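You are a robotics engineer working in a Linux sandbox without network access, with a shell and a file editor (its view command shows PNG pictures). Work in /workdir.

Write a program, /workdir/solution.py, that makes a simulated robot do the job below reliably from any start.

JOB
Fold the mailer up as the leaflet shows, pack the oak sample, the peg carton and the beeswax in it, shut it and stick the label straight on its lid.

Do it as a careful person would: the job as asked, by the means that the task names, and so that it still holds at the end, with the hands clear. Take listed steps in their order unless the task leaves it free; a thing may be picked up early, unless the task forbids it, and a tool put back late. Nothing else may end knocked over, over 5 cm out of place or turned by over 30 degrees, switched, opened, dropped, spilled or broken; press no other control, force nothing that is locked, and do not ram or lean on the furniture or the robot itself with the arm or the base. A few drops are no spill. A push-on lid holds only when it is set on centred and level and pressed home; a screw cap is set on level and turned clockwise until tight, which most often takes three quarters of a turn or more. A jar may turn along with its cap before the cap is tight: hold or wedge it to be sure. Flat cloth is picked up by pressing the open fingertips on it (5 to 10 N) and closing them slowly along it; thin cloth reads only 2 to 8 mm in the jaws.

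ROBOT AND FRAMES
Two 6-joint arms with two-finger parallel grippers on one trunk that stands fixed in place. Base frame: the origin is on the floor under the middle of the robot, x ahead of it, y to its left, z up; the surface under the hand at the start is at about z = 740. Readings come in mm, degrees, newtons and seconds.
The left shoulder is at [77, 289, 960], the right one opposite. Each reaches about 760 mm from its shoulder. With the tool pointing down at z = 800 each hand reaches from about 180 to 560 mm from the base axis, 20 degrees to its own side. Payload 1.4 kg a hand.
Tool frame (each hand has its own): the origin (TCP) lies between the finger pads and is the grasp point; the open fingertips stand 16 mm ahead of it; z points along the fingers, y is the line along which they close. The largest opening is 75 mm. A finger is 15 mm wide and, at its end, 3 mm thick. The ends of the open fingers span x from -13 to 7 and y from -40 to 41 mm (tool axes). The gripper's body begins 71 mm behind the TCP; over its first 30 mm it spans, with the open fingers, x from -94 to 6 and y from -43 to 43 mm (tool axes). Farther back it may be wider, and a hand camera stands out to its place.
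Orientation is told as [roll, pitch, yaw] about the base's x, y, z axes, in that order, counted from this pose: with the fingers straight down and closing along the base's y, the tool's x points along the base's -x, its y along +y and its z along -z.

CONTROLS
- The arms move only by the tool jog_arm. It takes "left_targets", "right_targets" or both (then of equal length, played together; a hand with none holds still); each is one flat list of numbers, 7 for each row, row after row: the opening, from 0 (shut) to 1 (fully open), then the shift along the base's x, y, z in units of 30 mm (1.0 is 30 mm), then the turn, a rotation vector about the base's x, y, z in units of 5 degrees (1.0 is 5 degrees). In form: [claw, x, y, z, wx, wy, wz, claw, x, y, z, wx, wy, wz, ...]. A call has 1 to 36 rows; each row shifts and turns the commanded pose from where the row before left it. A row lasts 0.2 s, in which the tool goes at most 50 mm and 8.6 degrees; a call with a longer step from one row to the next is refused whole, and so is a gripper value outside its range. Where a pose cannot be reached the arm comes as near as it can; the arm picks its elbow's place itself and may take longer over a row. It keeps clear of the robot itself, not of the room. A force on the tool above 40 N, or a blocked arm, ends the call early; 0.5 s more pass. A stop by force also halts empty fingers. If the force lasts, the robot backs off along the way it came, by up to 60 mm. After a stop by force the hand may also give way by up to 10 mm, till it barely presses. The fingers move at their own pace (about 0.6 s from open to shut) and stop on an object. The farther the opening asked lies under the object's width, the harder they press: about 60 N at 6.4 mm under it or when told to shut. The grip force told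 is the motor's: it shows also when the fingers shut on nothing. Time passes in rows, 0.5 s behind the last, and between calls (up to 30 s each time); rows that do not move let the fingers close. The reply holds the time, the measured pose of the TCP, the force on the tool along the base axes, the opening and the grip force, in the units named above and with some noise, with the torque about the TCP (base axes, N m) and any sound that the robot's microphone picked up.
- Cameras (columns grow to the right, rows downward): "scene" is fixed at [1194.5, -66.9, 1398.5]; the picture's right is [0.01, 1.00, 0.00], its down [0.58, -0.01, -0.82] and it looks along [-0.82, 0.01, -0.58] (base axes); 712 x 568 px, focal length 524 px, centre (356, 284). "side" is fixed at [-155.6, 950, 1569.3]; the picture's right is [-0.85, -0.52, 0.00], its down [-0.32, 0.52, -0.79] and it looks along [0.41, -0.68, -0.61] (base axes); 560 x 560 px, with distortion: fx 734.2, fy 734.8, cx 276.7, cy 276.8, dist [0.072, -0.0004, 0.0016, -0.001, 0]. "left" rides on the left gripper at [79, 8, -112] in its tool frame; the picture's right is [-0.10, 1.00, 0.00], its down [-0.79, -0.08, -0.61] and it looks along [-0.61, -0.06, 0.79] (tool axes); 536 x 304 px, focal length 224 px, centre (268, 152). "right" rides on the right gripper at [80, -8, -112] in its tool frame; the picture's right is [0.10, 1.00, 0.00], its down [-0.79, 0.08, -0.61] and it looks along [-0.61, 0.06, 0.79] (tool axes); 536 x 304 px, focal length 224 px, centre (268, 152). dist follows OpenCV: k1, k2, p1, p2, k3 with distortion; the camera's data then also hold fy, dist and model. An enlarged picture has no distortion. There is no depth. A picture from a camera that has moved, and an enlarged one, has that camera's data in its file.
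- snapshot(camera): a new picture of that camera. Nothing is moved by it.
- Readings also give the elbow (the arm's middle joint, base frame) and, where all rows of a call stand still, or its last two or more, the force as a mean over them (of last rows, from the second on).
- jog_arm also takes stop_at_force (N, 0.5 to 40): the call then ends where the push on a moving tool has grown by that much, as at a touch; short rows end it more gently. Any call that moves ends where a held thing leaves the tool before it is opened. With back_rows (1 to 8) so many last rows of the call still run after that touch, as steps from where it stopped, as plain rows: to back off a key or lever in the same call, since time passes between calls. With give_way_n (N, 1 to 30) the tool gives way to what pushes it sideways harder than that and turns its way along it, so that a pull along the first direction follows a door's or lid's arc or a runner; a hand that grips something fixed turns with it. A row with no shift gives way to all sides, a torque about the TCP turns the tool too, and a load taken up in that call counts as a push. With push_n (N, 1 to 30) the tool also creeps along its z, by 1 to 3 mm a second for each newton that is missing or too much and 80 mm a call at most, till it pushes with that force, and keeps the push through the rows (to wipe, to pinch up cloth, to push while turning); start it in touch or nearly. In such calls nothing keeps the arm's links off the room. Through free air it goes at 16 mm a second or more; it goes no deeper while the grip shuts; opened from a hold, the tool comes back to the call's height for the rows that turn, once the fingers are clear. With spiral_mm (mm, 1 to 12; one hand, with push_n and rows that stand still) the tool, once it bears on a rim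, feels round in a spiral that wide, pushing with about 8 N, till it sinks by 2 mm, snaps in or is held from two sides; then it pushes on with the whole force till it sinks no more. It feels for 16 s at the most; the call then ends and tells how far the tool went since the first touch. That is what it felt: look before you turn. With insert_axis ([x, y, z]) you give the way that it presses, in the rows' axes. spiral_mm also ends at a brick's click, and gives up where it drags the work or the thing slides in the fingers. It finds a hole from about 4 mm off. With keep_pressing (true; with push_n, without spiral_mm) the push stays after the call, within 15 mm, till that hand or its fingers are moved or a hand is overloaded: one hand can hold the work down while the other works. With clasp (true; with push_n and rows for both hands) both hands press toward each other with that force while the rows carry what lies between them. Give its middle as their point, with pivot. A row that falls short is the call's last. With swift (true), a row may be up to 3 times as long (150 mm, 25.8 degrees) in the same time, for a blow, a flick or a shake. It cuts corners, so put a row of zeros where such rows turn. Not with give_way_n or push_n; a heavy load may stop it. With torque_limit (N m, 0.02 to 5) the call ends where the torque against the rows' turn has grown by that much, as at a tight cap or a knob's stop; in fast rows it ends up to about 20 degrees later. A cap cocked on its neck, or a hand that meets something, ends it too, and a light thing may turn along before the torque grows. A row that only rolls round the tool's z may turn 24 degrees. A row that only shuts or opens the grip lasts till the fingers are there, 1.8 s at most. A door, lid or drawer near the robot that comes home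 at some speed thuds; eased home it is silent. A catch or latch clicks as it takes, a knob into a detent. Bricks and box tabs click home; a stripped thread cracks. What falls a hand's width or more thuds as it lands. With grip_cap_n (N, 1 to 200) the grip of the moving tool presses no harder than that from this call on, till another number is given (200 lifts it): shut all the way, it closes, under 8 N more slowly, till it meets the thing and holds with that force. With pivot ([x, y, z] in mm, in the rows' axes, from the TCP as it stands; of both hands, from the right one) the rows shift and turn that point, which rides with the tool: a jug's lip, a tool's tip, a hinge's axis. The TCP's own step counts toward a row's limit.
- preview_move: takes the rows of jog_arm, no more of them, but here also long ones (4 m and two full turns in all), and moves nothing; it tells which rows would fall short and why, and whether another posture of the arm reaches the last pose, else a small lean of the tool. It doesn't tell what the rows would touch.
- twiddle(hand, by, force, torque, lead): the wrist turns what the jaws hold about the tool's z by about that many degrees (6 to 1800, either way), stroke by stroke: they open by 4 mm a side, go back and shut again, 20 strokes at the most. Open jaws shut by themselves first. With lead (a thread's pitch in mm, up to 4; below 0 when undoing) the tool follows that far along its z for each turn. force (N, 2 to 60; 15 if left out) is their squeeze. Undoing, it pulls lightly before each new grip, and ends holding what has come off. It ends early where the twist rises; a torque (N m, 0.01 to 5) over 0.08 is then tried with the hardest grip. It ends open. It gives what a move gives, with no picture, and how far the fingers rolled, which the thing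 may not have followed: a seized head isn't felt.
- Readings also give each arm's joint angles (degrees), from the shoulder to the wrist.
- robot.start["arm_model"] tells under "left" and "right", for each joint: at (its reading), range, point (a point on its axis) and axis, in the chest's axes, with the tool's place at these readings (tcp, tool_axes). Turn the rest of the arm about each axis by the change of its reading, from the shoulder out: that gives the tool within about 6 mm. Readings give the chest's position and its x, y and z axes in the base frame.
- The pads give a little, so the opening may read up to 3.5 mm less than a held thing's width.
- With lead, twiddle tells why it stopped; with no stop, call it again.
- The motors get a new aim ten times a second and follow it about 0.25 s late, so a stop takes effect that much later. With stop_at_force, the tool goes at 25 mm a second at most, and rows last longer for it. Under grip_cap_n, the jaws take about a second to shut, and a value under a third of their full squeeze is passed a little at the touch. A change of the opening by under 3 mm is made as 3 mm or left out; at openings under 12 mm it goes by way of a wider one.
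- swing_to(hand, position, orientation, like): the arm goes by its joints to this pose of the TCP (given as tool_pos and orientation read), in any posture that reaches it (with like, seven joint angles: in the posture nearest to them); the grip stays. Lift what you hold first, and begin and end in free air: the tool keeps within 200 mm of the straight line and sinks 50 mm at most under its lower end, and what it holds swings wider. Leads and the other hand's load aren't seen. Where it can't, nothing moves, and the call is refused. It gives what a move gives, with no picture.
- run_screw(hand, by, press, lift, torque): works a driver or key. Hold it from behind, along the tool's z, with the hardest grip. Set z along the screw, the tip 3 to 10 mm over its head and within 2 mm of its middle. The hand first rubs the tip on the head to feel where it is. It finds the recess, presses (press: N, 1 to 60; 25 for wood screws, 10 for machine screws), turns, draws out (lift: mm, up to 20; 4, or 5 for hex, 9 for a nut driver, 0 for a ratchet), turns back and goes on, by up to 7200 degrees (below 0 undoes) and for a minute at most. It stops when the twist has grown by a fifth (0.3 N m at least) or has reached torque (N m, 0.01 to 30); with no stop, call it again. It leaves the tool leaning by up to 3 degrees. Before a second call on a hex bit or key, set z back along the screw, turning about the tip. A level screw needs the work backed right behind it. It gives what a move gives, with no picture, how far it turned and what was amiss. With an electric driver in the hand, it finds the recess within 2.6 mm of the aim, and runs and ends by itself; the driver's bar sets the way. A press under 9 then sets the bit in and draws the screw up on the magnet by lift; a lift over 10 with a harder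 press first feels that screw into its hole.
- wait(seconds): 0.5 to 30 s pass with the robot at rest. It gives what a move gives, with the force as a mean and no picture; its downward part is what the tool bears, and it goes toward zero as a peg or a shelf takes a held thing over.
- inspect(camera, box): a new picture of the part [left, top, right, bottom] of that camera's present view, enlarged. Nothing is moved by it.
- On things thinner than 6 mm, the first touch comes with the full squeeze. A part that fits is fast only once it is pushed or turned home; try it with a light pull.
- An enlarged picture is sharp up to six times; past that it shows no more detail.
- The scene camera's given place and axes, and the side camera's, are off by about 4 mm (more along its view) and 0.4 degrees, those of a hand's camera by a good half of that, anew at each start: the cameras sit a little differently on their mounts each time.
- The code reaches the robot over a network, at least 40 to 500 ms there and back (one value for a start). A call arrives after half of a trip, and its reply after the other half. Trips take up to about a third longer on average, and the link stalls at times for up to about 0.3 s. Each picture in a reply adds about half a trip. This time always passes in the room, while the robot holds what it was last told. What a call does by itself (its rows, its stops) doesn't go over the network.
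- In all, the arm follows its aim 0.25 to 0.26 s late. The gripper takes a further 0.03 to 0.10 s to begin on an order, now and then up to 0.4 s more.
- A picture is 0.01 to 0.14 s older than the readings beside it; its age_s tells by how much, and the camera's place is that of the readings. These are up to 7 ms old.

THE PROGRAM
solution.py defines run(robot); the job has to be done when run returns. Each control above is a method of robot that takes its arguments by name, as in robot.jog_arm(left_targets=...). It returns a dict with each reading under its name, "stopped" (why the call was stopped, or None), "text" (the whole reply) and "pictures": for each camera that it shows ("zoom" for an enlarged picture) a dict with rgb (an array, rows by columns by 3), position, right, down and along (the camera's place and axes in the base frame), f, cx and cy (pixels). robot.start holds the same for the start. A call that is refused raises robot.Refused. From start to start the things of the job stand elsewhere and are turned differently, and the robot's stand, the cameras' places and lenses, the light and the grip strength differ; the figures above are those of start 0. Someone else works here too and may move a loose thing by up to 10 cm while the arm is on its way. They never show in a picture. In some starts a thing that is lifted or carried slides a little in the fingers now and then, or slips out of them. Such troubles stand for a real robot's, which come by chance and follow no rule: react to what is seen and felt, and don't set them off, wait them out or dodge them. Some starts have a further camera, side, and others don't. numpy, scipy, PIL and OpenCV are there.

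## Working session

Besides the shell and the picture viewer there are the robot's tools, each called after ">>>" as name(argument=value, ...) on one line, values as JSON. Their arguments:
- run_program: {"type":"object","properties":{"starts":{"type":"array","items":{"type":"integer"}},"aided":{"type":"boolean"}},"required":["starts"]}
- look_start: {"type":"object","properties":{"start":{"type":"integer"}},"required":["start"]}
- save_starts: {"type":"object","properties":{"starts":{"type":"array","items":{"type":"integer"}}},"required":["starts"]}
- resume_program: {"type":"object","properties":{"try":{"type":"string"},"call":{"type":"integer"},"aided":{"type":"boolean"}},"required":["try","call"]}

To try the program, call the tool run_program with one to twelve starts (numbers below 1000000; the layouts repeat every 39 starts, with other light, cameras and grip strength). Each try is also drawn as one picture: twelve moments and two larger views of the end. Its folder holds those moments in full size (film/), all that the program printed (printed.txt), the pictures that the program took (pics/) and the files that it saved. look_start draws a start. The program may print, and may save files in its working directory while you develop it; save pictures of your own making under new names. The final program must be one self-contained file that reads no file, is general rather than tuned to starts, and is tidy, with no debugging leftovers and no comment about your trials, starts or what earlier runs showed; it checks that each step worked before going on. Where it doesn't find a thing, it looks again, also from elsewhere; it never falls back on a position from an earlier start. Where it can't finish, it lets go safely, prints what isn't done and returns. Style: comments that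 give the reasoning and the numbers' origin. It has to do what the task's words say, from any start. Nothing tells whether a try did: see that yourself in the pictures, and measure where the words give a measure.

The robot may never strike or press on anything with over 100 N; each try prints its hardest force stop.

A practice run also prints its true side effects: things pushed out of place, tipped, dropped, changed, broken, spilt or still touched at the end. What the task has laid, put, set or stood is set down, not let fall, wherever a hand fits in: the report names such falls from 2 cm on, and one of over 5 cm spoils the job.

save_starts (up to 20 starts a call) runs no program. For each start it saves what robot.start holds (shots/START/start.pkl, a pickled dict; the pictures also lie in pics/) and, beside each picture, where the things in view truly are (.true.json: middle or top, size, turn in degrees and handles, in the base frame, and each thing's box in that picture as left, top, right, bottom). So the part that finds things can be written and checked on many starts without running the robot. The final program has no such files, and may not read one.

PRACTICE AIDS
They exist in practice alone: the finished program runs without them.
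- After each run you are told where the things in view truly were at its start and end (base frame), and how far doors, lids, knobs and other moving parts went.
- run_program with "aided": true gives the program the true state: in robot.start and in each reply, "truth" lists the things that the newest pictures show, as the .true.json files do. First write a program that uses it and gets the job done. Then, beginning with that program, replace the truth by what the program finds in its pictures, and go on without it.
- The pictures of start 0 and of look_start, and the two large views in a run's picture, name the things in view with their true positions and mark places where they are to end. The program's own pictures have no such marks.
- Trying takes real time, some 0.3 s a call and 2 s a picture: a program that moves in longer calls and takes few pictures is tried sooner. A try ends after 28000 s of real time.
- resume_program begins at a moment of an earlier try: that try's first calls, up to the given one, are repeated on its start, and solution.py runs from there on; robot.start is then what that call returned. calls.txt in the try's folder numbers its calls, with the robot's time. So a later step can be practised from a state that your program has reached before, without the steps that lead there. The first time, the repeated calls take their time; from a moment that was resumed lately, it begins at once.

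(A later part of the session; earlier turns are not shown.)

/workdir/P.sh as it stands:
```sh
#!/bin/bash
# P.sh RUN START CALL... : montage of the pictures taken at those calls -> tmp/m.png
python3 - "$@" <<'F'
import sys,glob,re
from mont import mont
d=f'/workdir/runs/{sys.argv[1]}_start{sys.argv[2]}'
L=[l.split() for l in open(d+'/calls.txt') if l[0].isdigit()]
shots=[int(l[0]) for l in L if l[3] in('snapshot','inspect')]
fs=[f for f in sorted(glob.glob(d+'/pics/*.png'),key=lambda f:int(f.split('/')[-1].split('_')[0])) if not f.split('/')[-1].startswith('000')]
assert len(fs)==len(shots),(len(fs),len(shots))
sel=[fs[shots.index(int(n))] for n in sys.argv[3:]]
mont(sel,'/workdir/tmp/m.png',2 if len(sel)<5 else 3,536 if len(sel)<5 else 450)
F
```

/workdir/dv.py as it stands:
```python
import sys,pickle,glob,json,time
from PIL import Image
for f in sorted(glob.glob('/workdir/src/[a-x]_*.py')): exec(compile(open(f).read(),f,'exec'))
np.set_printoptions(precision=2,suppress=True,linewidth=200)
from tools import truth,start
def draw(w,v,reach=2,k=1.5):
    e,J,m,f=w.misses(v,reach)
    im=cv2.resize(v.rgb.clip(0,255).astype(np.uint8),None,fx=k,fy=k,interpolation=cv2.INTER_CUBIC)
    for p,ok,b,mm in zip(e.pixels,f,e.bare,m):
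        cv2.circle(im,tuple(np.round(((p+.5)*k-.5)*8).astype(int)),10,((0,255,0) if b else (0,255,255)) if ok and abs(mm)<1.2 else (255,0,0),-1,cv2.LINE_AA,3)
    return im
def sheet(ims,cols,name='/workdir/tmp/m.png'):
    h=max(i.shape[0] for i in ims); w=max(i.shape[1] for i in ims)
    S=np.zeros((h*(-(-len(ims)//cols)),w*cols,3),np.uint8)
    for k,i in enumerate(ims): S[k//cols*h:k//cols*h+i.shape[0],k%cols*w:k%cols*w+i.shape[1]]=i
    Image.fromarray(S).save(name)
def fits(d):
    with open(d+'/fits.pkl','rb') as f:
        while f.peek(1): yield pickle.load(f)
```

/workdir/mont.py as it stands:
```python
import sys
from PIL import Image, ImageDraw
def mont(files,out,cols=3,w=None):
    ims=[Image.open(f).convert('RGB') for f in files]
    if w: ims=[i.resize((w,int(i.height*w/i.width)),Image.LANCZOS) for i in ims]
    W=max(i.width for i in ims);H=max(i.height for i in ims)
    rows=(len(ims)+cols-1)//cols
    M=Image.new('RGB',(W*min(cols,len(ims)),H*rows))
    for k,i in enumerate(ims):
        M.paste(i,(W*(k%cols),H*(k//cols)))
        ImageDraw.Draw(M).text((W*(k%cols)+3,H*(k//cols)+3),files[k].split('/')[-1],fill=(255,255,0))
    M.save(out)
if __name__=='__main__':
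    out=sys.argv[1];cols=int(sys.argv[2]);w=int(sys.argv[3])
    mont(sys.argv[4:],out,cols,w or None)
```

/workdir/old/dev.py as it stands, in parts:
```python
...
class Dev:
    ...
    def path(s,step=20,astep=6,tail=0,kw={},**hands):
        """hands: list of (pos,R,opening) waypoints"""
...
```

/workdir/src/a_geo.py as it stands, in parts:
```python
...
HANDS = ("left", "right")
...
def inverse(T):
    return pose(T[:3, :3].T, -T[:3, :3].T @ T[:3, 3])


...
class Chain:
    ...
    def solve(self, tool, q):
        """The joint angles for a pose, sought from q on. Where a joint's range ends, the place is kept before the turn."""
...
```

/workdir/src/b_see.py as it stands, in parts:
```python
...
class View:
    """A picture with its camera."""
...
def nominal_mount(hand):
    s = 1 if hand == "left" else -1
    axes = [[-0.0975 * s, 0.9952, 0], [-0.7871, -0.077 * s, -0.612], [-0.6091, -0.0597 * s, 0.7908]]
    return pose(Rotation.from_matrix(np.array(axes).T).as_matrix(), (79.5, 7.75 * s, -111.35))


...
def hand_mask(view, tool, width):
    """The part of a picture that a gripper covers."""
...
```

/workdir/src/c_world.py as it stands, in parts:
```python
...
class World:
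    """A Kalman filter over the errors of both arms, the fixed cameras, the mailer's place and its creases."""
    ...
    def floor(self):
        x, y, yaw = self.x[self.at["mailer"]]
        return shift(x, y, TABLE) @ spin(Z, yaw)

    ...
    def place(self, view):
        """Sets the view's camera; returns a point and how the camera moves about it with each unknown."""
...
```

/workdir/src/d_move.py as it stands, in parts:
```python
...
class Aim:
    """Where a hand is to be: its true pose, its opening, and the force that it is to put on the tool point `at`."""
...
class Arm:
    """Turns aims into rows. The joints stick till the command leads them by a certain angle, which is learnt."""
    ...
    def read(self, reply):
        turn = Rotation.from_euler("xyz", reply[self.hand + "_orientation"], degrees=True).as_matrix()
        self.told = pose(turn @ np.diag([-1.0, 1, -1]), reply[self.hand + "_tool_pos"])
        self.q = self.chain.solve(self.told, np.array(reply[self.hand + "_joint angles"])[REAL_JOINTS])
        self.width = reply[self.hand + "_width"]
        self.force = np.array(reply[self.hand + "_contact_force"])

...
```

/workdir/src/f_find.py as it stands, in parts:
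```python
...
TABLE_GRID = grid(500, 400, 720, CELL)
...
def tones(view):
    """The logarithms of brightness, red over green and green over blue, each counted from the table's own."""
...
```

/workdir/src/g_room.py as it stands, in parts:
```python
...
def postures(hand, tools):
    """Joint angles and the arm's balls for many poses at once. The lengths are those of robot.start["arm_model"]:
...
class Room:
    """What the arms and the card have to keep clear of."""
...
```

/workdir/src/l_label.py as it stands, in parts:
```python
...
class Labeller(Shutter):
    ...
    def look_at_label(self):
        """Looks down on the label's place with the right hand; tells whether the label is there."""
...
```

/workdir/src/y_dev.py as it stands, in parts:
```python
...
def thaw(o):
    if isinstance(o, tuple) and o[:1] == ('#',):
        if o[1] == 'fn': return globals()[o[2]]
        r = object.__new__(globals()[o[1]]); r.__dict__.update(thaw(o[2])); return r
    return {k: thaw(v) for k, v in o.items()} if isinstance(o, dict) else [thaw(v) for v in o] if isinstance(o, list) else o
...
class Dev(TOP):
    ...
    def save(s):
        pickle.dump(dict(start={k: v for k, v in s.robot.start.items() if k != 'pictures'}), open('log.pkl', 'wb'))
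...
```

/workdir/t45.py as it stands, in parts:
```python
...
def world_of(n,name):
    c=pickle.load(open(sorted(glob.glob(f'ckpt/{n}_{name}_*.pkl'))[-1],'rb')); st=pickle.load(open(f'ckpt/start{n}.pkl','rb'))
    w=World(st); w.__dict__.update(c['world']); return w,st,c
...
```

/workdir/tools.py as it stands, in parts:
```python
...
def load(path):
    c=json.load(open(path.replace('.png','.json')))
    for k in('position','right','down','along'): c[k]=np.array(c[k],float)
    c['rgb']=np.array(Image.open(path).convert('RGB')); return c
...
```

View /workdir/tmp/m.png

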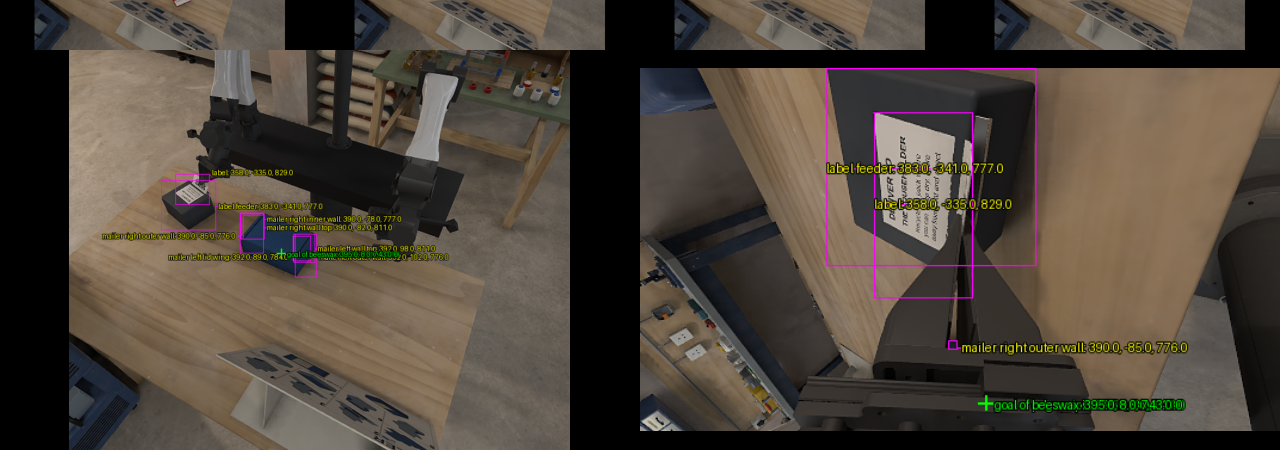

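```bash
cd /workdir && export OMP_NUM_THREADS=1; cat src/h_carry.py; cat > t49.py <<'E'
from t45 import *
exec(open('src/y_dev.py').read().split('class Stub')[1].split('TOP =')[0].join(['class Stub','']))
def packer(n,name):
    w,st,c=world_of(n,name); p=object.__new__(Packer); p.world=w; p.__dict__.update(thaw(c['dev']))
    p.arms={h:Arm(w,h,st) for h in HANDS}
    for h,a in p.arms.items(): a.__dict__.update(c[h]); a.aim=Aim(**c[h+'aim'])
    p.say=print; p.carrying=None
    return p
if __name__=='__main__':
    p=packer(12,'shut-the-lid')
    def go(**k):
        T=np.array([a.tool for a in k['right']]); print(postures('right',T)[0].round()); print(T[:,:3,3].round()); raise SystemExit
    p.go=go; print(p.world.chains['right'].limits.T); p.look_at_label()
E
python3 t49.py
```

```text
# ---------------------------------------------------------------- carrying the goods

# The lean toward the camera lifts the fingers' wide blades over the box's wall; the grip may be off the middle.
GRIP_SHAPES = np.array([(lean, along) for lean in (10, 18, 26, 34) for along in (-14, 0, 14)])
GRIPS = [touch((along, 0, 4), -Z, 0, (lean, 0), OPEN) for lean, along in GRIP_SHAPES]
# Enough for 60 g at a friction of 0.3 with a wide margin, and too little to dent a carton.
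LIGHT_GRIP = 12


def shortfall(margins):
    return np.maximum(1 - margins, 0) ** 2


class Carrier(Finder):
    """The goods stand on the left, so the left hand carries them."""

    def hand_margins(self, hand, tools, boxes, width=OPEN):
        points = hand_points(tools, width)[0]
        return np.min([*arm_margins(self.world, self.room, hand, tools), self.room.clearance(points, boxes).min(1) / 6,
                       outside(hand_points(tools, OPEN)[0], *CROSSBAR).min(1) / 16], 0)

    def card_boxes(self):
        """The panels that stand up, made thick toward their outer faces."""
        return [(frame, (*PANELS[name][3].min(0)[:2], -20), (*PANELS[name][3].max(0)[:2], 9 if "outer" in name else CARD))
                for name, frame in self.world.frames().items()
                if name.split()[-1] in ("front", "back", "lid", "tuck", "wing", "outer", "ear") and frame[2, 2] < 0.9]

    def obstacles(self, good):
        room = self.room
        return room.feeder() + self.card_boxes() + room.boxes([other for other in room.goods if other is not good])

    def grip_costs(self, good, frames, width, above):
        """For each frame and grip, how short of room the arm is down there and at the pose `above` it."""
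        tools = [(np.array(frames)[:, None] @ np.array([lift(grip).tool for grip in GRIPS])).reshape(-1, 4, 4)
                 for lift in (lambda grip: grip, above)]
        margins = np.minimum(*(self.hand_margins("left", part, self.obstacles(good), width) for part in tools))
        return shortfall(margins).reshape(len(frames), -1)

    def plan_carry(self, good, frame, targets, prices):
        """The cost of the best way to take a good from a frame to one of the targets (frames whose x points to the
        hand's camera); the grip, in the good's frame; and the frame that the good ends in."""
        turns = np.array([spin(Z, turn) for turn in range(0, 360, 20 if good.corner else 180)])
        take = self.grip_costs(good, frame @ turns, OPEN, lambda grip: grip.drawn_back(100))
        put = self.grip_costs(good, targets, good.size[1] + 7, lambda grip: grip.moved(shift(z=80))) + np.reshape(prices, (-1, 1))
        lean, along = GRIP_SHAPES.T
        costs = take.min(0) + put.min(0) + 0.002 * np.abs(lean - 16) + np.abs(along) * (9 if good.corner else 0.004)
        k = costs.argmin()
        turn = turns[take[:, k].argmin()]
        return costs[k] - np.min(prices), GRIPS[k].moved(turn), targets[put[:, k].argmin()] @ inverse(turn)

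    def look_for(self, good):
        """Tells whether the left hand sees the good where it was; if it doesn't see it at all, both search for it."""
        place, yaw = good.place, good.yaw
        if not self.spot(good, self.toned([self.view("left")]), 170):
            self.search_for(good)
            return False
        return abs(good.place - place) < 20 and abs(good.yaw - yaw) < 15

    def come_over(self, good, targets, prices):
        """Takes the open hand to just above the good, looking again on the way. Returns the plan that still holds."""
        for _ in range(6):
            cost, grip, target = self.plan_carry(good, good.frame(), targets, prices)
            if cost > 0.7:
                self.push_free(good, targets[:12], prices[:12])
                continue
            self.travel("left", grip.drawn_back(100).moved(good.frame()), 100)
            if self.look_for(good):
                self.go(left=[grip.drawn_back(50).moved(good.frame())])
                if self.look_for(good):
                    return grip, target
        raise Hindered(f"the {good.name} cannot be reached")

    def push_free(self, good, targets, prices):
        """Pushes a good that is too far, too near or too hemmed in for a grip by 80 mm, with the shut fingertips."""
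        boxes, choices = self.obstacles(good), []
        for way in heading(np.arange(0, 360, 30)):
            line, track = good.place - way * np.arange(80), good.place + way * np.linspace(20, 90, 5)
            behind = line[good.beyond(line, good.place, good.yaw) < 18][-1]
            hooks = [touch(solid(behind, TABLE + 3), -Z, camera, solid(lean * way, 0))
                     for lean in (0, 18, 36) for camera in range(0, 360, 30)]
            costs = shortfall(np.min([self.hand_margins("left", np.array([pose_of(hook).tool for hook in hooks]), boxes, 0)
                                      for pose_of in (lambda hook: hook, lambda hook: hook.drawn_back(45),
                                                      lambda hook: hook.moved(shift(*solid(98 * way, 0))))], 0))
            costs += np.repeat((0, 0.05, 0.15), 12)
            room = min(self.room.clearance(solid(track, TABLE + 8), boxes).min(), -self.room.off_table(track).max() - 30)
            then = self.plan_carry(good, shift(*solid(80 * way, 0)) @ good.frame(), targets, prices)[0]
            choices.append((costs.min() + shortfall(room / 60) + np.sqrt(then) / 3, way, hooks[costs.argmin()], costs.min()))
        _, way, hook, cost = min(choices, key=lambda choice: choice[0])
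        self.require(cost < 1, f"no finger fits behind the {good.name}")
        end = hook.moved(shift(*solid(98 * way, 0)))
        self.travel("left", hook.drawn_back(45), 100)
        self.go(left=[hook], within=3, speed=80)
        self.push(60, 1, left=[end.but(force=solid(1.5 * way, 0))]); self.show("pushed free", "left")
        self.go(left=[end.moved(shift(*solid(-12 * way, 12))), end.moved(shift(*solid(-12 * way, 60)))])
        good.place += 80 * way

    def carry(self, good, targets, prices, height, by=NOTHING):
        """Takes a good to the best of the targets and sets it down. On the way its bottom is so high, and it comes
        straight in from the offset `by`."""
        arm = self.arms["left"]
        self.stand_by("right")
        grip, target = self.come_over(good, targets, prices)
        around, down = grip.moved(good.frame()), grip.but(0).moved(target)
        self.go(left=[around], within=2, speed=90)
        self.push(rest=7, grip_cap_n=LIGHT_GRIP, left=[around.but(0)]); self.show("gripped", "left")
        self.require(-5 < arm.width - good.size[1] < 3, f"the {good.name} is not in the jaws")
        self.carrying = good
        over = down.moved(shift(z=TABLE + height - target[2, 3]))
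        self.go(left=self.route("left", over.moved(shift(*by)), height) + [over], speed=130, within=2)
        self.require(arm.width > good.size[1] - 6, f"the {good.name} has slipped from the jaws")
        self.push(70, left=[down.moved(shift(z=6))])
        self.push(25, 1, left=[down.but(force=-2.5 * Z)]); self.show("set", "left")
        self.carrying = None
        good.place, good.yaw, good.base = flat(target[:3, 3]), bearing(flat(target[:3, 0])), target[2, 3] - TABLE
        free = down.but(good.size[1] + 7)
        self.push(left=[down])
        self.push(rest=4, grip_cap_n=200, left=[free])
        self.go(left=[over.but(free.width).moved(shift(z=15))], speed=110)

    def depots(self, good, busy):
        """Places on the table for a good that is in the way, and what speaks against each."""
        room = self.room
        places, yaws = (part.ravel() for part in np.meshgrid(grid(400 + 330j, 200, 280, 20), (90, 135, 180)))
        corners = places + heading(yaws) * np.array([[1], [-1]]) * (good.size[0] - good.size[1]) / 2
        others = [other.beyond(corners, other.place, other.yaw) for other in room.goods if other is not good]
        wood = Plan(cv2.blur(np.maximum(room.wood, room.blank), (5, 5)) < 0.6)
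        # These are distances from the good's middle line; half of its width is 26 mm.
        prices = (shortfall((busy(corners).min(0) - 26) / 30) + shortfall((np.min(others, (0, 1)) - 26) / 35)
                  + shortfall((-room.off_table(corners).max(0) - 26) / 60) + shortfall((room.off_rest(corners).min(0) - 26) / 50)
                  + 0.2 * shortfall(np.maximum(wood(corners).min(0), 0) / 26) + np.abs(places - good.place) / 2000)
        best = np.argsort(prices + shortfall((480 - np.abs(places - flat(self.arms["left"].chain.points[0]))) / 20))[:60]
        return [shift(place.real, place.imag, TABLE) @ spin(Z, yaw) for place, yaw in zip(places[best], yaws[best])], prices[best]
[[-145.5  -85.5   22.   -85.5    4.5 -115.5]
 [ 170.5  115.5  172.5   85.5  175.5  115.5]]
[[   15.    13.   113.    47.    71.   -71.]
 [   15.    20.   110.    19.    71.   -68.]
 [   16.    24.   122.   -20.    71.   -65.]
 [   16.    33.   140.   -72.    72.   -63.]
 [   16.    63.   152.  -138.    72.   -60.]
 [   17.   107.   145.   162.    72.   -57.]
 [  147.  -231.   125.   101.   124.   178.]
 [ -163.   117.   113.   125.   108.   128.]
 [ -163.   112.   110.   156.   107.   131.]
 [ -162.   106.   122.   175.   107.   133.]
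 [ -162.   101.   144.  -179.   107.   136.]
 [ -162.  -239.   168.   161.   107.   139.]
 [   19.    27.   173.    46.    73.   -39.]
 [   19.     7.   145.    70.    74.   -36.]
 [   19.    15.   118.    66.    74.   -33.]
 [   19.    24.    98.    52.    74.   -31.]
 [   20.    28.    96.    26.    74.   -28.]
 [   20.    28.   110.   -12.    74.   -25.]
 [   20.    31.   132.   -61.    75.   -23.]
 [   20.    53.   150.  -125.    75.   -20.]
 [   21.    96.   149.   170.    75.   -18.]
 [   21.  -231.   132.   129.    75.   -15.]
 [ -159.   120.   118.   116.   105.   168.]
 [ -159.   117.   115.   146.   104.   171.]
 [ -158.   114.   125.   163.   104.   173.]
 [ -158.   116.   144.   165.   104.   176.]
 [ -159.  -214.   160.   144.   102.   178.]
 [   23.    31.   159.    56.    76.     1.]
 [   23.    19.   132.    72.    76.     4.]
 [   23.    26.   103.    69.    77.     6.]
 [   23.    34.    83.    57.    77.     9.]
 [   24.    37.    82.    32.    77.    12.]
 [   24.    34.   100.    -7.    77.    14.]
 [   24.    34.   125.   -56.    77.    17.]
 [   24.    50.   145.  -117.    78.    20.]
 [   25.    89.   148.   178.    78.    22.]
 [   25.   122.   134.   135.    78.    25.]
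 [ -155.   124.   122.   108.   102.  -152.]
 [ -155.   121.   119.   137.   102.  -150.]
 [ -155.   121.   129.   151.   101.  -147.]
 [ -154.  -230.   146.   150.   101.  -144.]
 [   26.    70.   160.    41.    79.    38.]
 [   27.    31.   146.    70.    79.    41.]
 [   27.    27.   117.    79.    79.    43.]
 [   27.    35.    87.    76.    80.    46.]
 [   27.    45.    66.    64.    80.    49.]
 [   28.    45.    69.    37.    80.    51.]
 [   28.    40.    92.    -5.    80.    54.]
 [   28.    39.   119.   -55.    80.    57.]
 [   28.    54.   140.  -115.    81.    59.]
 [   29.    88.   144.  -176.    81.    62.]
 [   29.   118.   133.   141.    81.    64.]
 [ -154.  -231.   122.   102.    99.  -110.]
 [ -151.   126.   123.   128.    99.  -110.]
 [ -151.  -232.   134.   139.    98.  -107.]
 [   31.    99.   151.    46.    80.    75.]
 [   30.    54.   154.    63.    82.    78.]
 [   31.    30.   134.    84.    82.    81.]
 [   31.    33.   102.    89.    82.    83.]
 [   31.    44.    69.    86.    82.    86.]
 [   31.    56.    46.    74.    83.    88.]
 [   32.    53.    57.    42.    83.    91.]
 [   32.    45.    86.    -4.    83.    94.]
 [   32.    45.   115.   -56.    83.    96.]
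 [   32.    60.   135.  -115.    83.    99.]
 [   33.    90.   138.  -172.    84.   102.]
 [   33.   117.   129.   147.    84.   104.]
 [   34.  -230.   121.   116.    84.   107.]
 [ -147.  -229.   125.   121.    96.   -70.]
 [ -147.  -225.   137.   129.    95.   -67.]
 [   34.    83.   153.    60.    84.   115.]
 [   34.    42.   148.    82.    85.   118.]
 [   35.    30.   122.    96.    85.   120.]
 [   35.    38.    87.    99.    85.   123.]
 [   35.    54.    48.    98.    85.   126.]
 [   35.    71.   -12.    91.    86.   128.]
 [   36.    59.    46.    47.    86.   131.]
 [   36.    49.    83.    -4.    86.   133.]
 [   36.    49.   113.   -58.    86.   136.]
 [   36.    65.   131.  -116.    86.   139.]
 [   37.    93.   133.  -170.    87.   141.]
 [   37.   117.   125.   150.    87.   144.]
 [   37.   128.   121.   120.    87.   147.]
 [   39.   125.   126.    93.    87.   148.]
 [   38.   107.   141.    72.    87.   152.]
 [   38.    72.   152.    73.    87.   155.]
 [   38.    38.   141.    94.    88.   157.]
 [   39.    32.   111.   105.    88.   160.]
 [   39.    43.    73.   108.    88.   163.]
 [   39.    70.     0.   116.    88.   165.]
 [   39.    71.   -90.    91.    88.   168.]
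 [   40.    62.    40.    50.    89.   171.]
 [   40.    49.    83.    -4.    89.   173.]
 [   40.    79. -2210.    75.    89.   176.]
 [   40.    79. -2210.    75.    89.   176.]]
[[ 371. -200.  875.]
 [ 486. -167.  875.]
 [ 540. -149.  875.]
 [ 524. -151.  876.]
 [ 444. -172.  876.]
 [ 314. -208.  876.]
 [ 156. -253.  876.]
 [  -0. -300.  877.]
 [-129. -340.  877.]
 [-207. -365.  877.]
 [-222. -370.  877.]
 [-171. -354.  877.]
 [ -63. -318.  878.]
 [  83. -269.  878.]
 [ 241. -213.  878.]
 [ 386. -160.  878.]
 [ 492. -120.  879.]
 [ 543.  -98.  879.]
 [ 529.  -99.  879.]
 [ 455. -123.  879.]
 [ 334. -164.  879.]
 [ 189. -217.  880.]
 [  44. -271.  880.]
 [ -75. -316.  880.]
 [-147. -343.  880.]
 [-160. -348.  881.]
 [-112. -328.  881.]
 [ -11. -286.  881.]
 [ 124. -228.  881.]
 [ 271. -164.  881.]
 [ 404. -104.  882.]
 [ 500.  -59.  882.]
 [ 542.  -36.  882.]
 [ 524.  -39.  882.]
 [ 451.  -69.  883.]
 [ 334. -118.  883.]
 [ 196. -179.  883.]
 [  60. -240.  883.]
 [ -49. -290.  883.]
 [-111. -320.  884.]
 [-117. -322.  884.]
 [ -65. -296.  884.]
 [  36. -246.  884.]
 [ 167. -178.  885.]
 [ 306. -106.  885.]
 [ 429.  -40.  885.]
 [ 513.    7.  885.]
 [ 544.   27.  885.]
 [ 518.   17.  886.]
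 [ 438.  -23.  886.]
 [ 320.  -84.  886.]
 [ 185. -156.  886.]
 [  57. -226.  887.]
 [ -41. -281.  887.]
 [ -93. -311.  887.]
 [ -87. -308.  887.]
 [ -26. -274.  887.]
 [  79. -212.  888.]
 [ 211. -134.  888.]
 [ 346.  -52.  888.]
 [ 459.   18.  888.]
 [ 532.   65.  889.]
 [ 551.   80.  889.]
 [ 514.   59.  889.]
 [ 427.    6.  889.]
 [ 306.  -70.  889.]
 [ 173. -155.  890.]
 [  51. -235.  890.]
 [ -37. -294.  890.]
 [ -76. -322.  890.]
 [ -59. -313.  891.]
 [  11. -268.  891.]
 [ 121. -194.  891.]
 [ 253. -104.  891.]
 [ 383.  -14.  891.]
 [ 488.   61.  892.]
 [ 550.  106.  892.]
 [ 559.  114.  892.]
 [ 513.   82.  892.]
 [ 421.   15.  893.]
 [ 300.  -75.  893.]
 [ 171. -172.  893.]
 [  58. -260.  893.]
 [ -20. -322.  893.]
 [ -48. -348.  894.]
 [ -23. -332.  894.]
 [  51. -277.  894.]
 [ 162. -192.  894.]
 [ 289.  -92.  895.]
 [ 411.    5.  895.]
 [ 506.   83.  895.]
 [ 558.  126.  895.]
 [ 559.  127.  895.]
 [ 797.  329.  896.]
 [ 797.  329.  896.]]
```

```bash
cd /workdir && grep -h "seen.*label" runs/061_*/log.txt | awk '$2<60' | cut -c1-120; cat src/f_find.py
```

```text
   seen 26 label 0.71 448-484j 130 err 4.9 3.5 -0.3 z=815 tilt=0
   seen 26 label 0.67 362-300j 61 err 2.3 -6.5 -0.7 z=815 tilt=0
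   seen 26 label 0.76 480-497j 112 err -1.4 2.6 0.2 z=815 tilt=0
   seen 26 label 0.73 417-311j 61 err -2.5 2.5 0.4 z=815 tilt=0
   seen 26 label 0.26 625+432j 127 err 245.9 891.7 30.6 z=815 tilt=0
   seen 39 label 0.42 799+331j 71 err 420.3 791.5 -25.3 z=815 tilt=0
   seen 26 label 0.65 473-414j 112 err 1.9 -3.4 -0.6 z=815 tilt=0
   seen 26 label 0.75 239-308j 115 err -3.4 4.3 -0.3 z=815 tilt=0
   seen 26 label 0.73 294-346j 86 err -0.4 -1.1 0.4 z=815 tilt=0
   seen 26 label 0.63 316-478j 105 err -1.7 3.4 -0.2 z=815 tilt=0
   seen 26 label 0.73 392-245j 61 err -5.0 2.0 0.3 z=815 tilt=0
   seen 26 label 0.79 483-346j 89 err -2.5 0.2 -0.4 z=815 tilt=0
   seen 26 label 0.80 353-335j 76 err 1.6 -2.9 0.5 z=815 tilt=0


# ---------------------------------------------------------------- finding things

SIDE = {"left": 1, "right": -1}
WIDE_REACHES = (30, 30, 20, 20, 12, 8, 5, 3, 2, 2)


def flat(points):
    return np.asarray(points)[..., 0] + 1j * np.asarray(points)[..., 1]


def solid(places, z):
    return np.stack(np.broadcast_arrays(np.real(places), np.imag(places), z), -1)


def bearing(z):
    return np.degrees(np.angle(z))


def heading(degrees):
    return np.exp(1j * np.radians(degrees))


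def grid(middle, half_x, half_y, cell):
    return middle + np.arange(-half_x, half_x + 0.1, cell)[:, None] + 1j * np.arange(-half_y, half_y + 0.1, cell)


def ramp(x, zero, one):
    return np.clip((x - zero) / (one - zero), 0, 1)


CELL = 4
TABLE_GRID = grid(500, 400, 720, CELL)


def sample(view, image, places, z):
    """What an image of a view shows of places at the height z; not a number where it shows nothing of them."""
    points = solid(places, z)
    pixels = view.project(points)
    pixels[view.depth(points) < 30] = -9
    values = pick(image, pixels)
    values[pick(np.float32(view.hidden), pixels) > 0] = np.nan
    return values


def tones(view):
    """The logarithms of brightness, red over green and green over blue, each counted from the table's own."""
    red, green, blue = np.log(cv2.GaussianBlur(view.rgb, (0, 0), 0.7) + 3).transpose(2, 0, 1)
    image = np.dstack([green, red - green, green - blue])
    seen = sample(view, image, grid(450, 200, 500, 10), TABLE).reshape(-1, 3)
    wood = seen[(np.abs(seen[:, 1] - 0.22) < 0.17) & (seen[:, 2] > 0.12) & (seen[:, 1] + seen[:, 2] > 0.25)]
    return (image - (np.median(wood, 0) if len(wood) > 30 else np.nan)).transpose(2, 0, 1)


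def mosaic(views, looks, places, z, sharpness=2):
    """The mean of a look over all views, at places; near and steep views count most. Returns their number, too."""
    total, weights, count = 0, 1e-9, 0
    for view in views:
        values = sample(view, np.float32(looks(*np.float32(view.tones))), places, z)
        rise = view.camera[2, 3] - z
        weight = (view.f[0] * rise / (np.abs(places - flat(view.camera[:3, 3])) ** 2 + rise ** 2)) ** sharpness
        seen = np.isfinite(values)
        total, weights, count = total + np.nan_to_num(values) * weight, weights + weight * seen, count + seen
    return np.float32(total / weights), count


# Sheen takes redness and yellowness from the table in the ratio 0.6, so red - 0.6 yellow is a hue.
def looks_like_table(light, red, yellow):
    return ramp(np.abs(red), 0.08, 0.05) * ramp(np.abs(yellow), 0.13, 0.08) * ramp(light, -1.1, -0.8)


def looks_like_card(light, red, yellow):
    return ramp(red + yellow, -0.7, -0.9) * ramp(yellow, -0.3, -0.45)


def looks_like_paper(light, red, yellow):
    return ramp(light, -0.7, -0.2) * ramp(yellow, -0.06, -0.14) * ramp(red + yellow, -0.9, -0.7)


def looks_like_oak(light, red, yellow):
    return ramp(red - 0.6 * yellow, 0.02, 0.07) * ramp(light, 0.1, -0.1) - 2 * ramp(red, 0.2, 0.35)


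def looks_like_carton(light, red, yellow):
    return ramp(red, 0.2, 0.35) * 1.3 + 0.7 * looks_like_paper(light, red, yellow)


def looks_like_wax(light, red, yellow):
    return ramp(red - 0.6 * yellow, -0.06, -0.18) * ramp(yellow, -0.3, -0.18)


def looks_like_label(light, red, yellow):
    return 0.7 * looks_like_paper(light, red, yellow) + 0.5 * ramp(light, -1.2, -0.3)


class Thing:
    """Something with a known outline: its size, its corners' radius and its look, and where it was last found."""

    def __init__(self, name, size, corner, looks, base=0.0):
        self.name, self.size, self.corner, self.looks = name, np.array(size), corner, looks
        self.place, self.yaw, self.base = None, 0.0, base

    def frame(self):
        return shift(self.place.real, self.place.imag, TABLE + self.base) @ spin(Z, self.yaw)

    def beyond(self, places, place, yaw):
        """How far outside of the outline places are."""
        local = (places - place) / heading(yaw)
        x, y = np.abs(local.real) - self.size[0] / 2 + self.corner, np.abs(local.imag) - self.size[1] / 2 + self.corner
        return np.hypot(np.maximum(x, 0), np.maximum(y, 0)) + np.minimum(np.maximum(x, y), 0) - self.corner

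    def pattern(self, places, place, yaw, blur):
        """Weights that give 1 for a look that is 1 inside of the outline and 0 round it."""
        beyond = self.beyond(places, place, yaw)
        weights = -beyond * np.exp(-(beyond / blur) ** 2 / 2)
        return np.float32(np.where(beyond < 0, weights / weights[beyond < 0].sum(), -weights / weights[beyond >= 0].sum()))

    def seek(self, views, allowed):
        """The best match among the allowed places of the table's grid: its score, place and yaw."""
        level = TABLE + self.base + self.size[2] / 2
        image = mosaic(views, self.looks, TABLE_GRID, level, 1)[0]
        found = []
        for yaw in range(0, 180 if self.corner < 20 else 1, 9):
            scores = cv2.filter2D(image, -1, self.pattern(grid(0, 76, 76, CELL), 0, yaw, 8)) * allowed
            found.append((scores.max(), yaw, TABLE_GRID.flat[scores.argmax()]))
        score, yaw, place = max(found, key=lambda match: match[0])
        places = grid(place, 80, 80, 1.25)
        image = mosaic(views, self.looks, places, level)[0]
        x, y, yaw = minimize(lambda p: -np.sum(image * self.pattern(places, p[0] + 1j * p[1], p[2], 5 if self.size[2] else 2.5)),
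                             (place.real, place.imag, yaw), method="Nelder-Mead", options=dict(
                                 initial_simplex=np.r_[np.zeros((1, 3)), 3 * np.eye(3)] + (place.real, place.imag, yaw),
                                 xatol=0.1, fatol=1e-3)).x
        return score, x + 1j * y, yaw


def seek_blank(views):
    """Slides and turns the flat blank's outline over the blue that the views show. Returns its share, x, y and yaw."""
    places = grid(400, 552, 648, 6)
    red, _, blue = np.moveaxis([sample(view, view.rgb, places, TABLE + CARD) for view in views], -1, 0)
    votes = np.float32(np.tanh((blue > 1.45 * red + 3).sum(0) - (red > 1.2 * blue + 3).sum(0)))
    found = []
    for yaw in range(-180, 180, 4):
        inside = np.float32(owner_at(solid(grid(0, 342, 342, 6) / heading(yaw), 0)) > 0)
        pattern = 2 * inside - cv2.dilate(inside, np.ones((9, 9)))
        _, top, _, (j, i) = cv2.minMaxLoc(cv2.matchTemplate(votes, pattern, cv2.TM_CCORR))
        found.append((top / np.abs(pattern).sum(), places[i + 57, j + 57].real, places[i + 57, j + 57].imag, yaw))
    return max(found)


def the_goods():
    return [Thing("oak sample", (95, 52, 16), 0, looks_like_oak), Thing("peg carton", (85, 50, 16), 0, looks_like_carton),
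            Thing("beeswax", (54, 54, 17), 27, looks_like_wax)]


def the_label():
    return Thing("label", (76, 100, 0), 0, looks_like_label, 75)
```

```bash
cd /workdir && cat > sc.py <<'E'
import sys,glob,re,collections
R=collections.defaultdict(list)
for f in sorted(sum((glob.glob(f'/workdir/runs/{r}_*/log.txt') for r in sys.argv[1:]),[])):
    for l in open(f):
        m=re.match(r'\s+seen (\d+) (\D+) (\S+) \S+ \S+ err (\S+) (\S+) (\S+) z=(\d+)',l)
        if m:
            bad=abs(float(m[4]))+abs(float(m[5]))>30
            R[m[2],bad].append((float(m[3]),f.split('/')[3].replace('_start','/')+':'+m[1]+'z'+m[7]))
for k,v in sorted(R.items()):
    v.sort(reverse=k[1]); print(k,len(v),v[:7])
E
python3 sc.py 058 059 060 061; ls runs/061_start12/pics | head -30 | tr '\n' ' '
```

```text
('beeswax', False) 125 [(0.76, '061/10:498z748'), (0.78, '061/10:500z748'), (0.8, '058/14:26z748'), (0.8, '059/14:26z748'), (0.82, '061/11:26z748'), (0.82, '061/3:26z748'), (0.83, '061/8:26z748')]
('label', False) 60 [(0.62, '060/20:637z810'), (0.63, '059/23:26z815'), (0.63, '059/25:621z856'), (0.63, '060/4:26z815'), (0.63, '061/4:26z815'), (0.65, '060/2:26z815'), (0.65, '061/2:26z815')]
('label', True) 9 [(0.58, '061/4:588z815'), (0.58, '059/25:632z740'), (0.53, '059/25:634z740'), (0.47, '059/25:619z887'), (0.42, '061/12:39z815'), (0.26, '061/12:26z815'), (0.17, '059/25:645z740')]
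('oak sample', False) 141 [(0.16, '061/5:497z751'), (0.24, '061/5:485z751'), (0.42, '061/5:509z751'), (0.43, '060/71:515z751'), (0.43, '061/11:465z751'), (0.45, '060/6:444z751'), (0.46, '060/10:26z748')]
('oak sample', True) 2 [(0.5, '061/10:433z748'), (0.37, '061/10:435z748')]
('peg carton', False) 129 [(0.18, '058/9:518z767'), (0.18, '058/9:552z767'), (0.19, '058/9:586z767'), (0.2, '058/25:521z767'), (0.66, '060/20:455z767'), (0.67, '060/71:46z748'), (0.67, '061/2:26z748')]
('peg carton', True) 10 [(0.45, '058/25:533z767'), (0.28, '058/9:530z767'), (0.27, '058/9:598z767'), (0.27, '058/9:564z767'), (0.27, '058/9:496z767'), (0.25, '058/9:610z767'), (0.25, '058/9:576z767')]
000_left.json 000_left.png 000_right.json 000_right.png 000_scene.json 000_scene.png 000_side.json 000_side.png 002_left.json 002_left.png 003_right.json 003_right.png 004_scene.json 004_scene.png 005_side.json 005_side.png 007_left.json 007_left.png 008_right.json 008_right.png 011_left.json 011_left.png 012_right.json 012_right.png 014_left.json 014_left.png 015_right.json 015_right.png 018_left.json 018_left.png 
```

```bash
cd /workdir && grep -h "seen" runs/060_start12/log.txt | head -5; grep -h "seen" runs/061_start10/log.txt | sed -n 5,16p; grep -h "seen.*label" runs/061_start4/log.txt; grep -h "seen\|TROUBLE\|gripped\| set:" runs/061_start5/log.txt | sed -n 5,30p | cut -c1-110; ./P.sh 061 12 4 5 8 12
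```

```text
   seen 26 beeswax 0.85 462+254j 2 err -0.6 -3.9 0.0 z=748 tilt=0
   seen 26 peg carton 0.74 477+137j 3 err -3.6 -0.3 -0.7 z=748 tilt=0
   seen 26 oak sample 0.71 337+267j 152 err -2.3 -3.8 -0.0 z=748 tilt=0
   seen 26 label 0.71 378-462j 96 err -1.2 -2.0 -0.3 z=815 tilt=0
   seen 30 peg carton 0.77 476+136j 5 err -5.4 -1.3 1.3 z=748 tilt=0
   seen 36 oak sample 0.65 531+209j 65 err -2.0 2.2 0.0 z=748 tilt=0
   seen 38 oak sample 0.62 531+207j 65 err -1.8 0.2 -0.2 z=748 tilt=0
   seen 51 beeswax 0.92 304+183j 1 err -6.3 -2.3 0.0 z=748 tilt=0
   seen 53 beeswax 0.88 305+182j 2 err -5.5 -2.9 0.0 z=748 tilt=0
   seen 431 oak sample 0.62 528+229j -0 err 1.1 0.2 -0.3 z=748 tilt=0
   seen 433 oak sample 0.50 501+202j -0 err 45.3 4.5 2.0 z=748 tilt=0
   seen 435 oak sample 0.37 470+171j 86 err 25.5 -20.1 88.0 z=748 tilt=0
   seen 447 oak sample 0.62 444+192j -2 err 0.1 0.8 0.2 z=748 tilt=0
   seen 454 oak sample 0.68 536+240j -0 err 1.0 1.0 0.7 z=748 tilt=0
   seen 456 oak sample 0.65 535+240j -1 err 0.2 1.2 -0.1 z=748 tilt=0
   seen 458 oak sample 0.64 536+240j -0 err 1.0 1.2 0.9 z=748 tilt=0
   seen 469 oak sample 0.52 391+3j 90 err 0.0 -7.2 -0.0 z=751 tilt=0
   seen 26 label 0.63 316-478j 105 err -1.7 3.4 -0.2 z=815 tilt=0
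   seen 588 label 0.58 216-404j -1 err -101.9 77.5 73.6 z=815 tilt=0
   seen 599 label 0.72 317-477j 105 err -1.4 4.4 -0.5 z=815 tilt=0
   seen 641 label 0.84 398-21j 91 err -2.9 0.5 2.5 z=810 tilt=2
   seen 30 oak sample 0.70 462+367j 141 err 0.9 -3.7 -0.3 z=748 tilt=0
   seen 32 oak sample 0.63 477+423j 145 err 1.8 -4.2 0.4 z=748 tilt=0
   seen 34 oak sample 0.72 482+447j 146 err 0.7 -3.4 -0.3 z=748 tilt=0
   seen 36 oak sample 0.70 482+447j 146 err 0.7 -2.9 -0.4 z=748 tilt=0
   seen 38 oak sample 0.65 484+445j 146 err 2.6 -5.0 -0.3 z=748 tilt=0
40 t=56 gripped: l [-363  194    6] err[ 0  1 -1] w51.7 g16 F[ 1 -3  1] M=271,93,741,-94,0 
46 t=65 set: l [-307  189    5] err[ 0 -4 -1] w51.7 g16 F[0 1 6] M=271,93,741,-94,0 
   seen 51 peg carton 0.79 348+401j 88 err -3.0 -2.4 -0.4 z=748 tilt=0
   seen 53 peg carton 0.78 348+400j 87 err -3.1 -3.4 -1.1 z=748 tilt=0
55 t=79 gripped: l [-309   59    4] err[ 0 -1 -2] w49.5 g9 F[0 0 2] M=271,93,741,-94,0 
58 t=87 set: l [-313  -13    4] err[ 2 -5 -2] w49.5 g9 F[ 0 -1  5] M=271,93,741,-94,0 
   seen 472 oak sample 0.68 471+388j -1 err -0.4 -1.5 -0.7 z=748 tilt=0
   seen 474 oak sample 0.63 471+387j 0 err -0.3 -1.8 0.0 z=748 tilt=0
476 t=810 gripped: l [-380   80    6] err[ 0  2 -1] w51.7 g15 F[ 1 -5  2] M=395,6,741,-90,0 rwt=81 rfe=90 row=
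480 t=821 set: l [-1 -2  9] err[-1 -2  0] w51.7 g15 F[-2 -2  5] M=395,6,741,-90,0 fw=89 bw=89 liw=94 low=90 lf
   seen 485 oak sample 0.24 396+2j 85 err 1.6 -12.9 -5.0 z=751 tilt=0
   seen 497 oak sample 0.16 384+8j 94 err -10.2 -7.0 4.2 z=751 tilt=0
   seen 509 oak sample 0.42 392+8j 90 err -2.1 -7.0 0.2 z=751 tilt=0
TROUBLE pack the oak sample was not found
TROUBLE pack no finger fits behind the oak sample
TROUBLE pack no finger fits behind the oak sample
TROUBLE pack no finger fits behind the oak sampleTraceback (most recent call last):
  File "<stdin>", line 8, in <module>
ValueError: 12 is not in list
```

View /workdir/tmp/m.png

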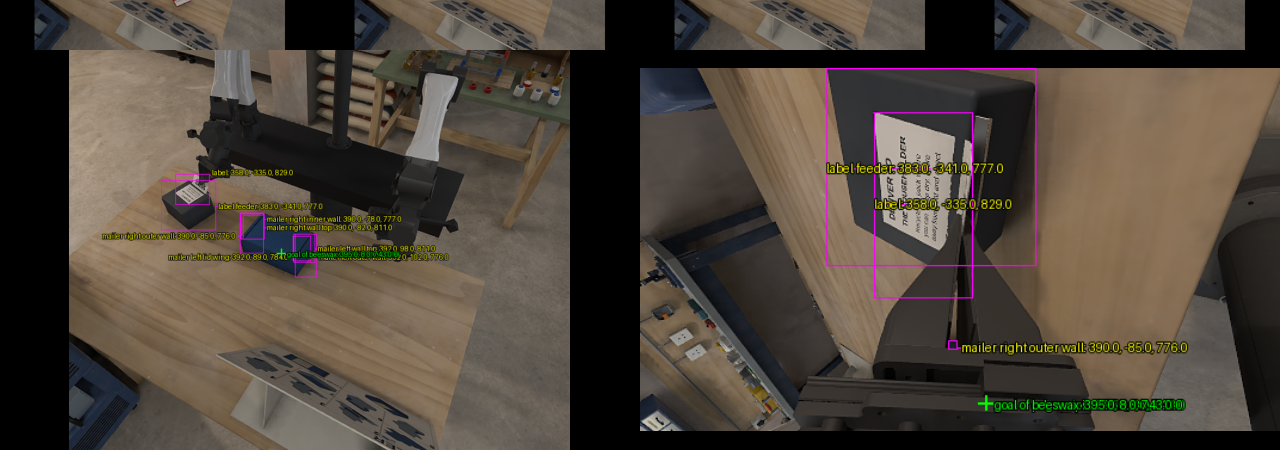

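```bash
cd /workdir && grep -l "Room(" t*.py; cat tools.py | head -30; sed -n 1,40p src/b_see.py; cat runs/061_start12/pics/002_left.json | cut -c1-600
```

```text
t33.py
import numpy as np, json, cv2, glob, pickle
from PIL import Image
def load(path):
    c=json.load(open(path.replace('.png','.json')))
    for k in('position','right','down','along'): c[k]=np.array(c[k],float)
    c['rgb']=np.array(Image.open(path).convert('RGB')); return c
def proj(c,P):
    d=np.asarray(P,float)-c['position']; z=d@c['along']
    return np.stack([c['cx']+c['f']*(d@c['right'])/z, c['cy']+c['f']*(d@c['down'])/z],-1)
def truth(i):
    d={}
    for f in glob.glob(f'/workdir/shots/{i}/pics/*.true.json'):
        for t in json.load(open(f))['things']: d[t['name']]=t
    return d
def start(i): return pickle.load(open(f'/workdir/shots/{i}/start.pkl','rb'))


# ---------------------------------------------------------------- pictures

def balanced(rgb):
    """Takes out a camera's colour cast: the wooden table gets 0.68 of its red as blue, the card 2.2 times."""
    red, green, blue = rgb[::3, ::3].reshape(-1, 3).T + 1
    tints = []
    for ratio, kind in ((0.68, (red > 1.2 * blue) & (red > 70) & (green > 0.75 * red) & (green < 0.97 * red)),
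                        (2.2, (blue > 1.65 * red) & (blue > 55) & (green > 1.25 * red))):
        if kind.mean() > 0.03:
            tints.append(np.median(blue[kind] / red[kind]) / ratio)
    tint = np.clip(np.mean(tints), 0.8, 1.25) if tints else 1.0
    return rgb * np.float32([tint ** 0.5, 1, tint ** -0.5])


class View:
    """A picture with its camera."""

    def __init__(self, picture):
        self.rgb = balanced(np.asarray(picture["rgb"]).astype(np.float32))
        axes = np.array([picture["right"], picture["down"], picture["along"]], float).T
        self.told = pose(Rotation.from_matrix(axes).as_matrix(), picture["position"])
        self.camera = self.told
        self.f = np.array([picture["f"], picture.get("fy", picture["f"])])
        self.centre = np.array([picture["cx"], picture["cy"]]) - 0.5
        self.dist = picture.get("dist")
        self.size = np.array(self.rgb.shape[1::-1])

    def project(self, points):
        d = apply(inverse(self.camera), points)
        xy = d[..., :2] / np.maximum(d[..., 2:], 1e-3)
        if self.dist is not None:
            k1, k2, p1, p2, k3 = self.dist
            x, y = xy[..., 0], xy[..., 1]
            r2 = np.minimum(x * x + y * y, 2.0)
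            k = 1 + r2 * (k1 + r2 * (k2 + r2 * k3))
            xy = np.stack([x * k + 2 * p1 * x * y + p2 * (r2 + 2 * x * x),
                           y * k + 2 * p2 * x * y + p1 * (r2 + 2 * y * y)], -1)
        return xy * self.f + self.centre
{"position": [228.2, 413.4, 1039.5], "right": [0.0966, 0.9953, -0.0032], "down": [0.7491, -0.0706, 0.6587], "along": [0.6554, -0.066, -0.7524], "f": 223.6, "cx": 268.0, "cy": 152.0, "age_s": 0.035}
```

```bash
cd /workdir && export OMP_NUM_THREADS=1; cat > t50.py <<'E'
from t45 import *
from tools import load
import os
def run_world(run,n,name='look-round'):
    d=f'/workdir/runs/{run}_start{n}'; t0=os.path.getmtime(d+'/log.txt')
    f=min(glob.glob(f'ckpt/{n}_{name}_*.pkl'),key=lambda f:(os.path.getmtime(f)>t0+5,abs(os.path.getmtime(f)-t0)))
    c=pickle.load(open(f,'rb')); w=World(pickle.load(open(f'ckpt/start{n}.pkl','rb'))); w.__dict__.update(c['world']); return w,d,c
def pics(d):
    shots=[int(l.split()[0]) for l in open(d+'/calls.txt') if l[0].isdigit() and l.split()[3] in('snapshot','inspect')]
    fs=sorted(glob.glob(d+'/pics/*.png'),key=lambda f:int(f.split('/')[-1].split('_')[0]))
    z=[f for f in fs if f.split('/')[-1].startswith('000')]
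    return [(0,f) for f in z]+list(zip(shots,fs[len(z):]))
def view(w,f):
    name=f.split('_')[-1][:-4]; v=View(load(f)); v.name=name; v.hidden=np.zeros(v.rgb.shape[:2],np.uint8)
    if name in HANDS:
        tool=v.told@inverse(nominal_mount(name)); v.q=w.chains[name].solve(tool,postures(name,tool[None])[0][0]); v.way=np.zeros(6)
    w.place(v)
    if name in HANDS: v.hidden=hand_mask(v,v.camera@inverse(w.mounts[name]),75)
    v.tones=np.float16(tones(v)); return v
if __name__=='__main__':
  ims=[]
  for a in sys.argv[1:]:
    run,n=a.split('/'); w,d,c=run_world(run,n); vs=[view(w,f) for k,f in pics(d) if k<=26]
    room=Room(vs,w.floor()); t=room.off_table.distance<0; G=TABLE_GRID[t]
    print(a,'table x',G.real.min(),'y',G.imag.min(),G.imag.max())
    im=np.uint8(np.dstack([room.wood*255,room.wood*200+room.blank*55,t*120])); ims.append(im)
  sheet(ims[:12],4)
E
python3 t50.py 060/12 061/12 061/0 061/1 061/2 061/3 061/4 061/5 061/6 061/8 061/10 061/11 061/36
```

```text
060/12 table x 120.0 y -448.0 496.0
061/12 table x 120.0 y -444.0 496.0
061/0 table x 168.0 y -520.0 452.0
061/1 table x 260.0 y -564.0 600.0
061/2 table x 260.0 y -636.0 504.0
061/3 table x 164.0 y -640.0 532.0
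061/4 table x 212.0 y -652.0 504.0
061/5 table x 156.0 y -504.0 648.0
061/6 table x 164.0 y -656.0 496.0
061/8 table x 208.0 y -564.0 592.0
061/10 table x 256.0 y -708.0 448.0
061/11 table x 160.0 y -604.0 552.0
061/36 table x 164.0 y -560.0 600.0
```

View /workdir/tmp/m.png

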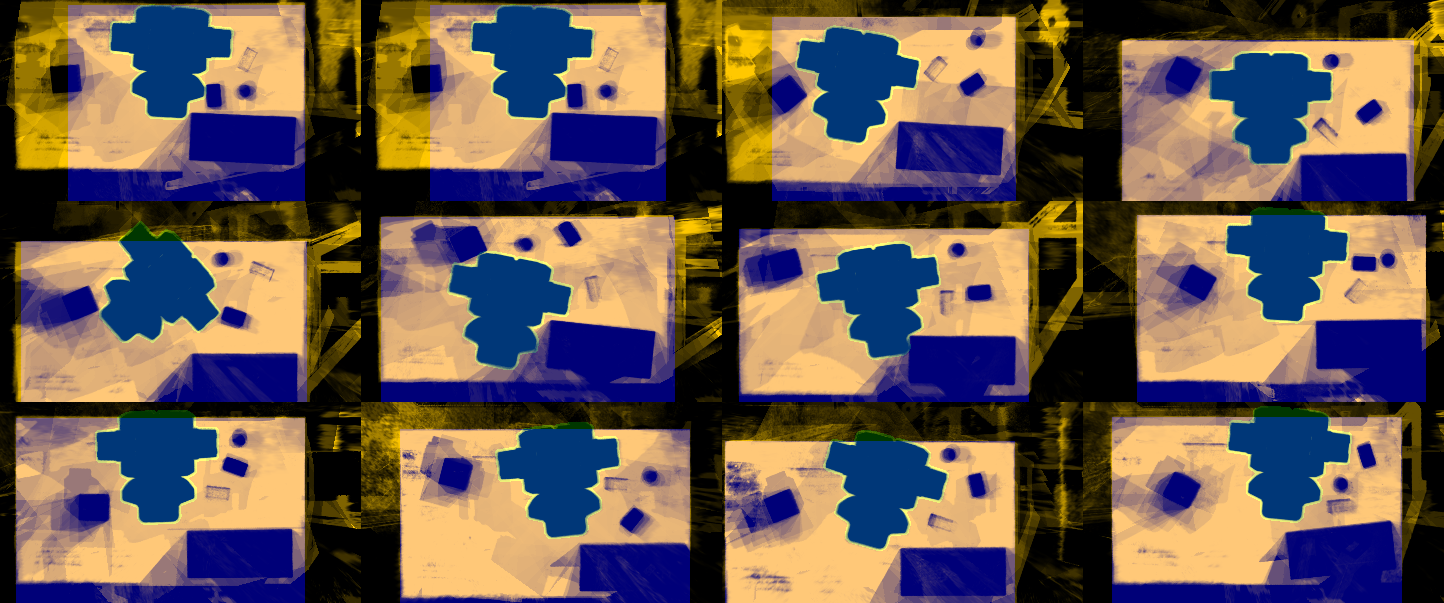

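```bash
cd /workdir && ./P.sh 061 4 588 599 641 && cp tmp/m.png tmp/a.png && ./P.sh 061 5 485 && python3 -c "
from PIL import Image
a=Image.open('tmp/a.png'); b=Image.open('tmp/m.png'); a.paste(b.crop((0,0,536,304)),(536,304)); a.save('tmp/m.png')"
```

```text
(no output)
```

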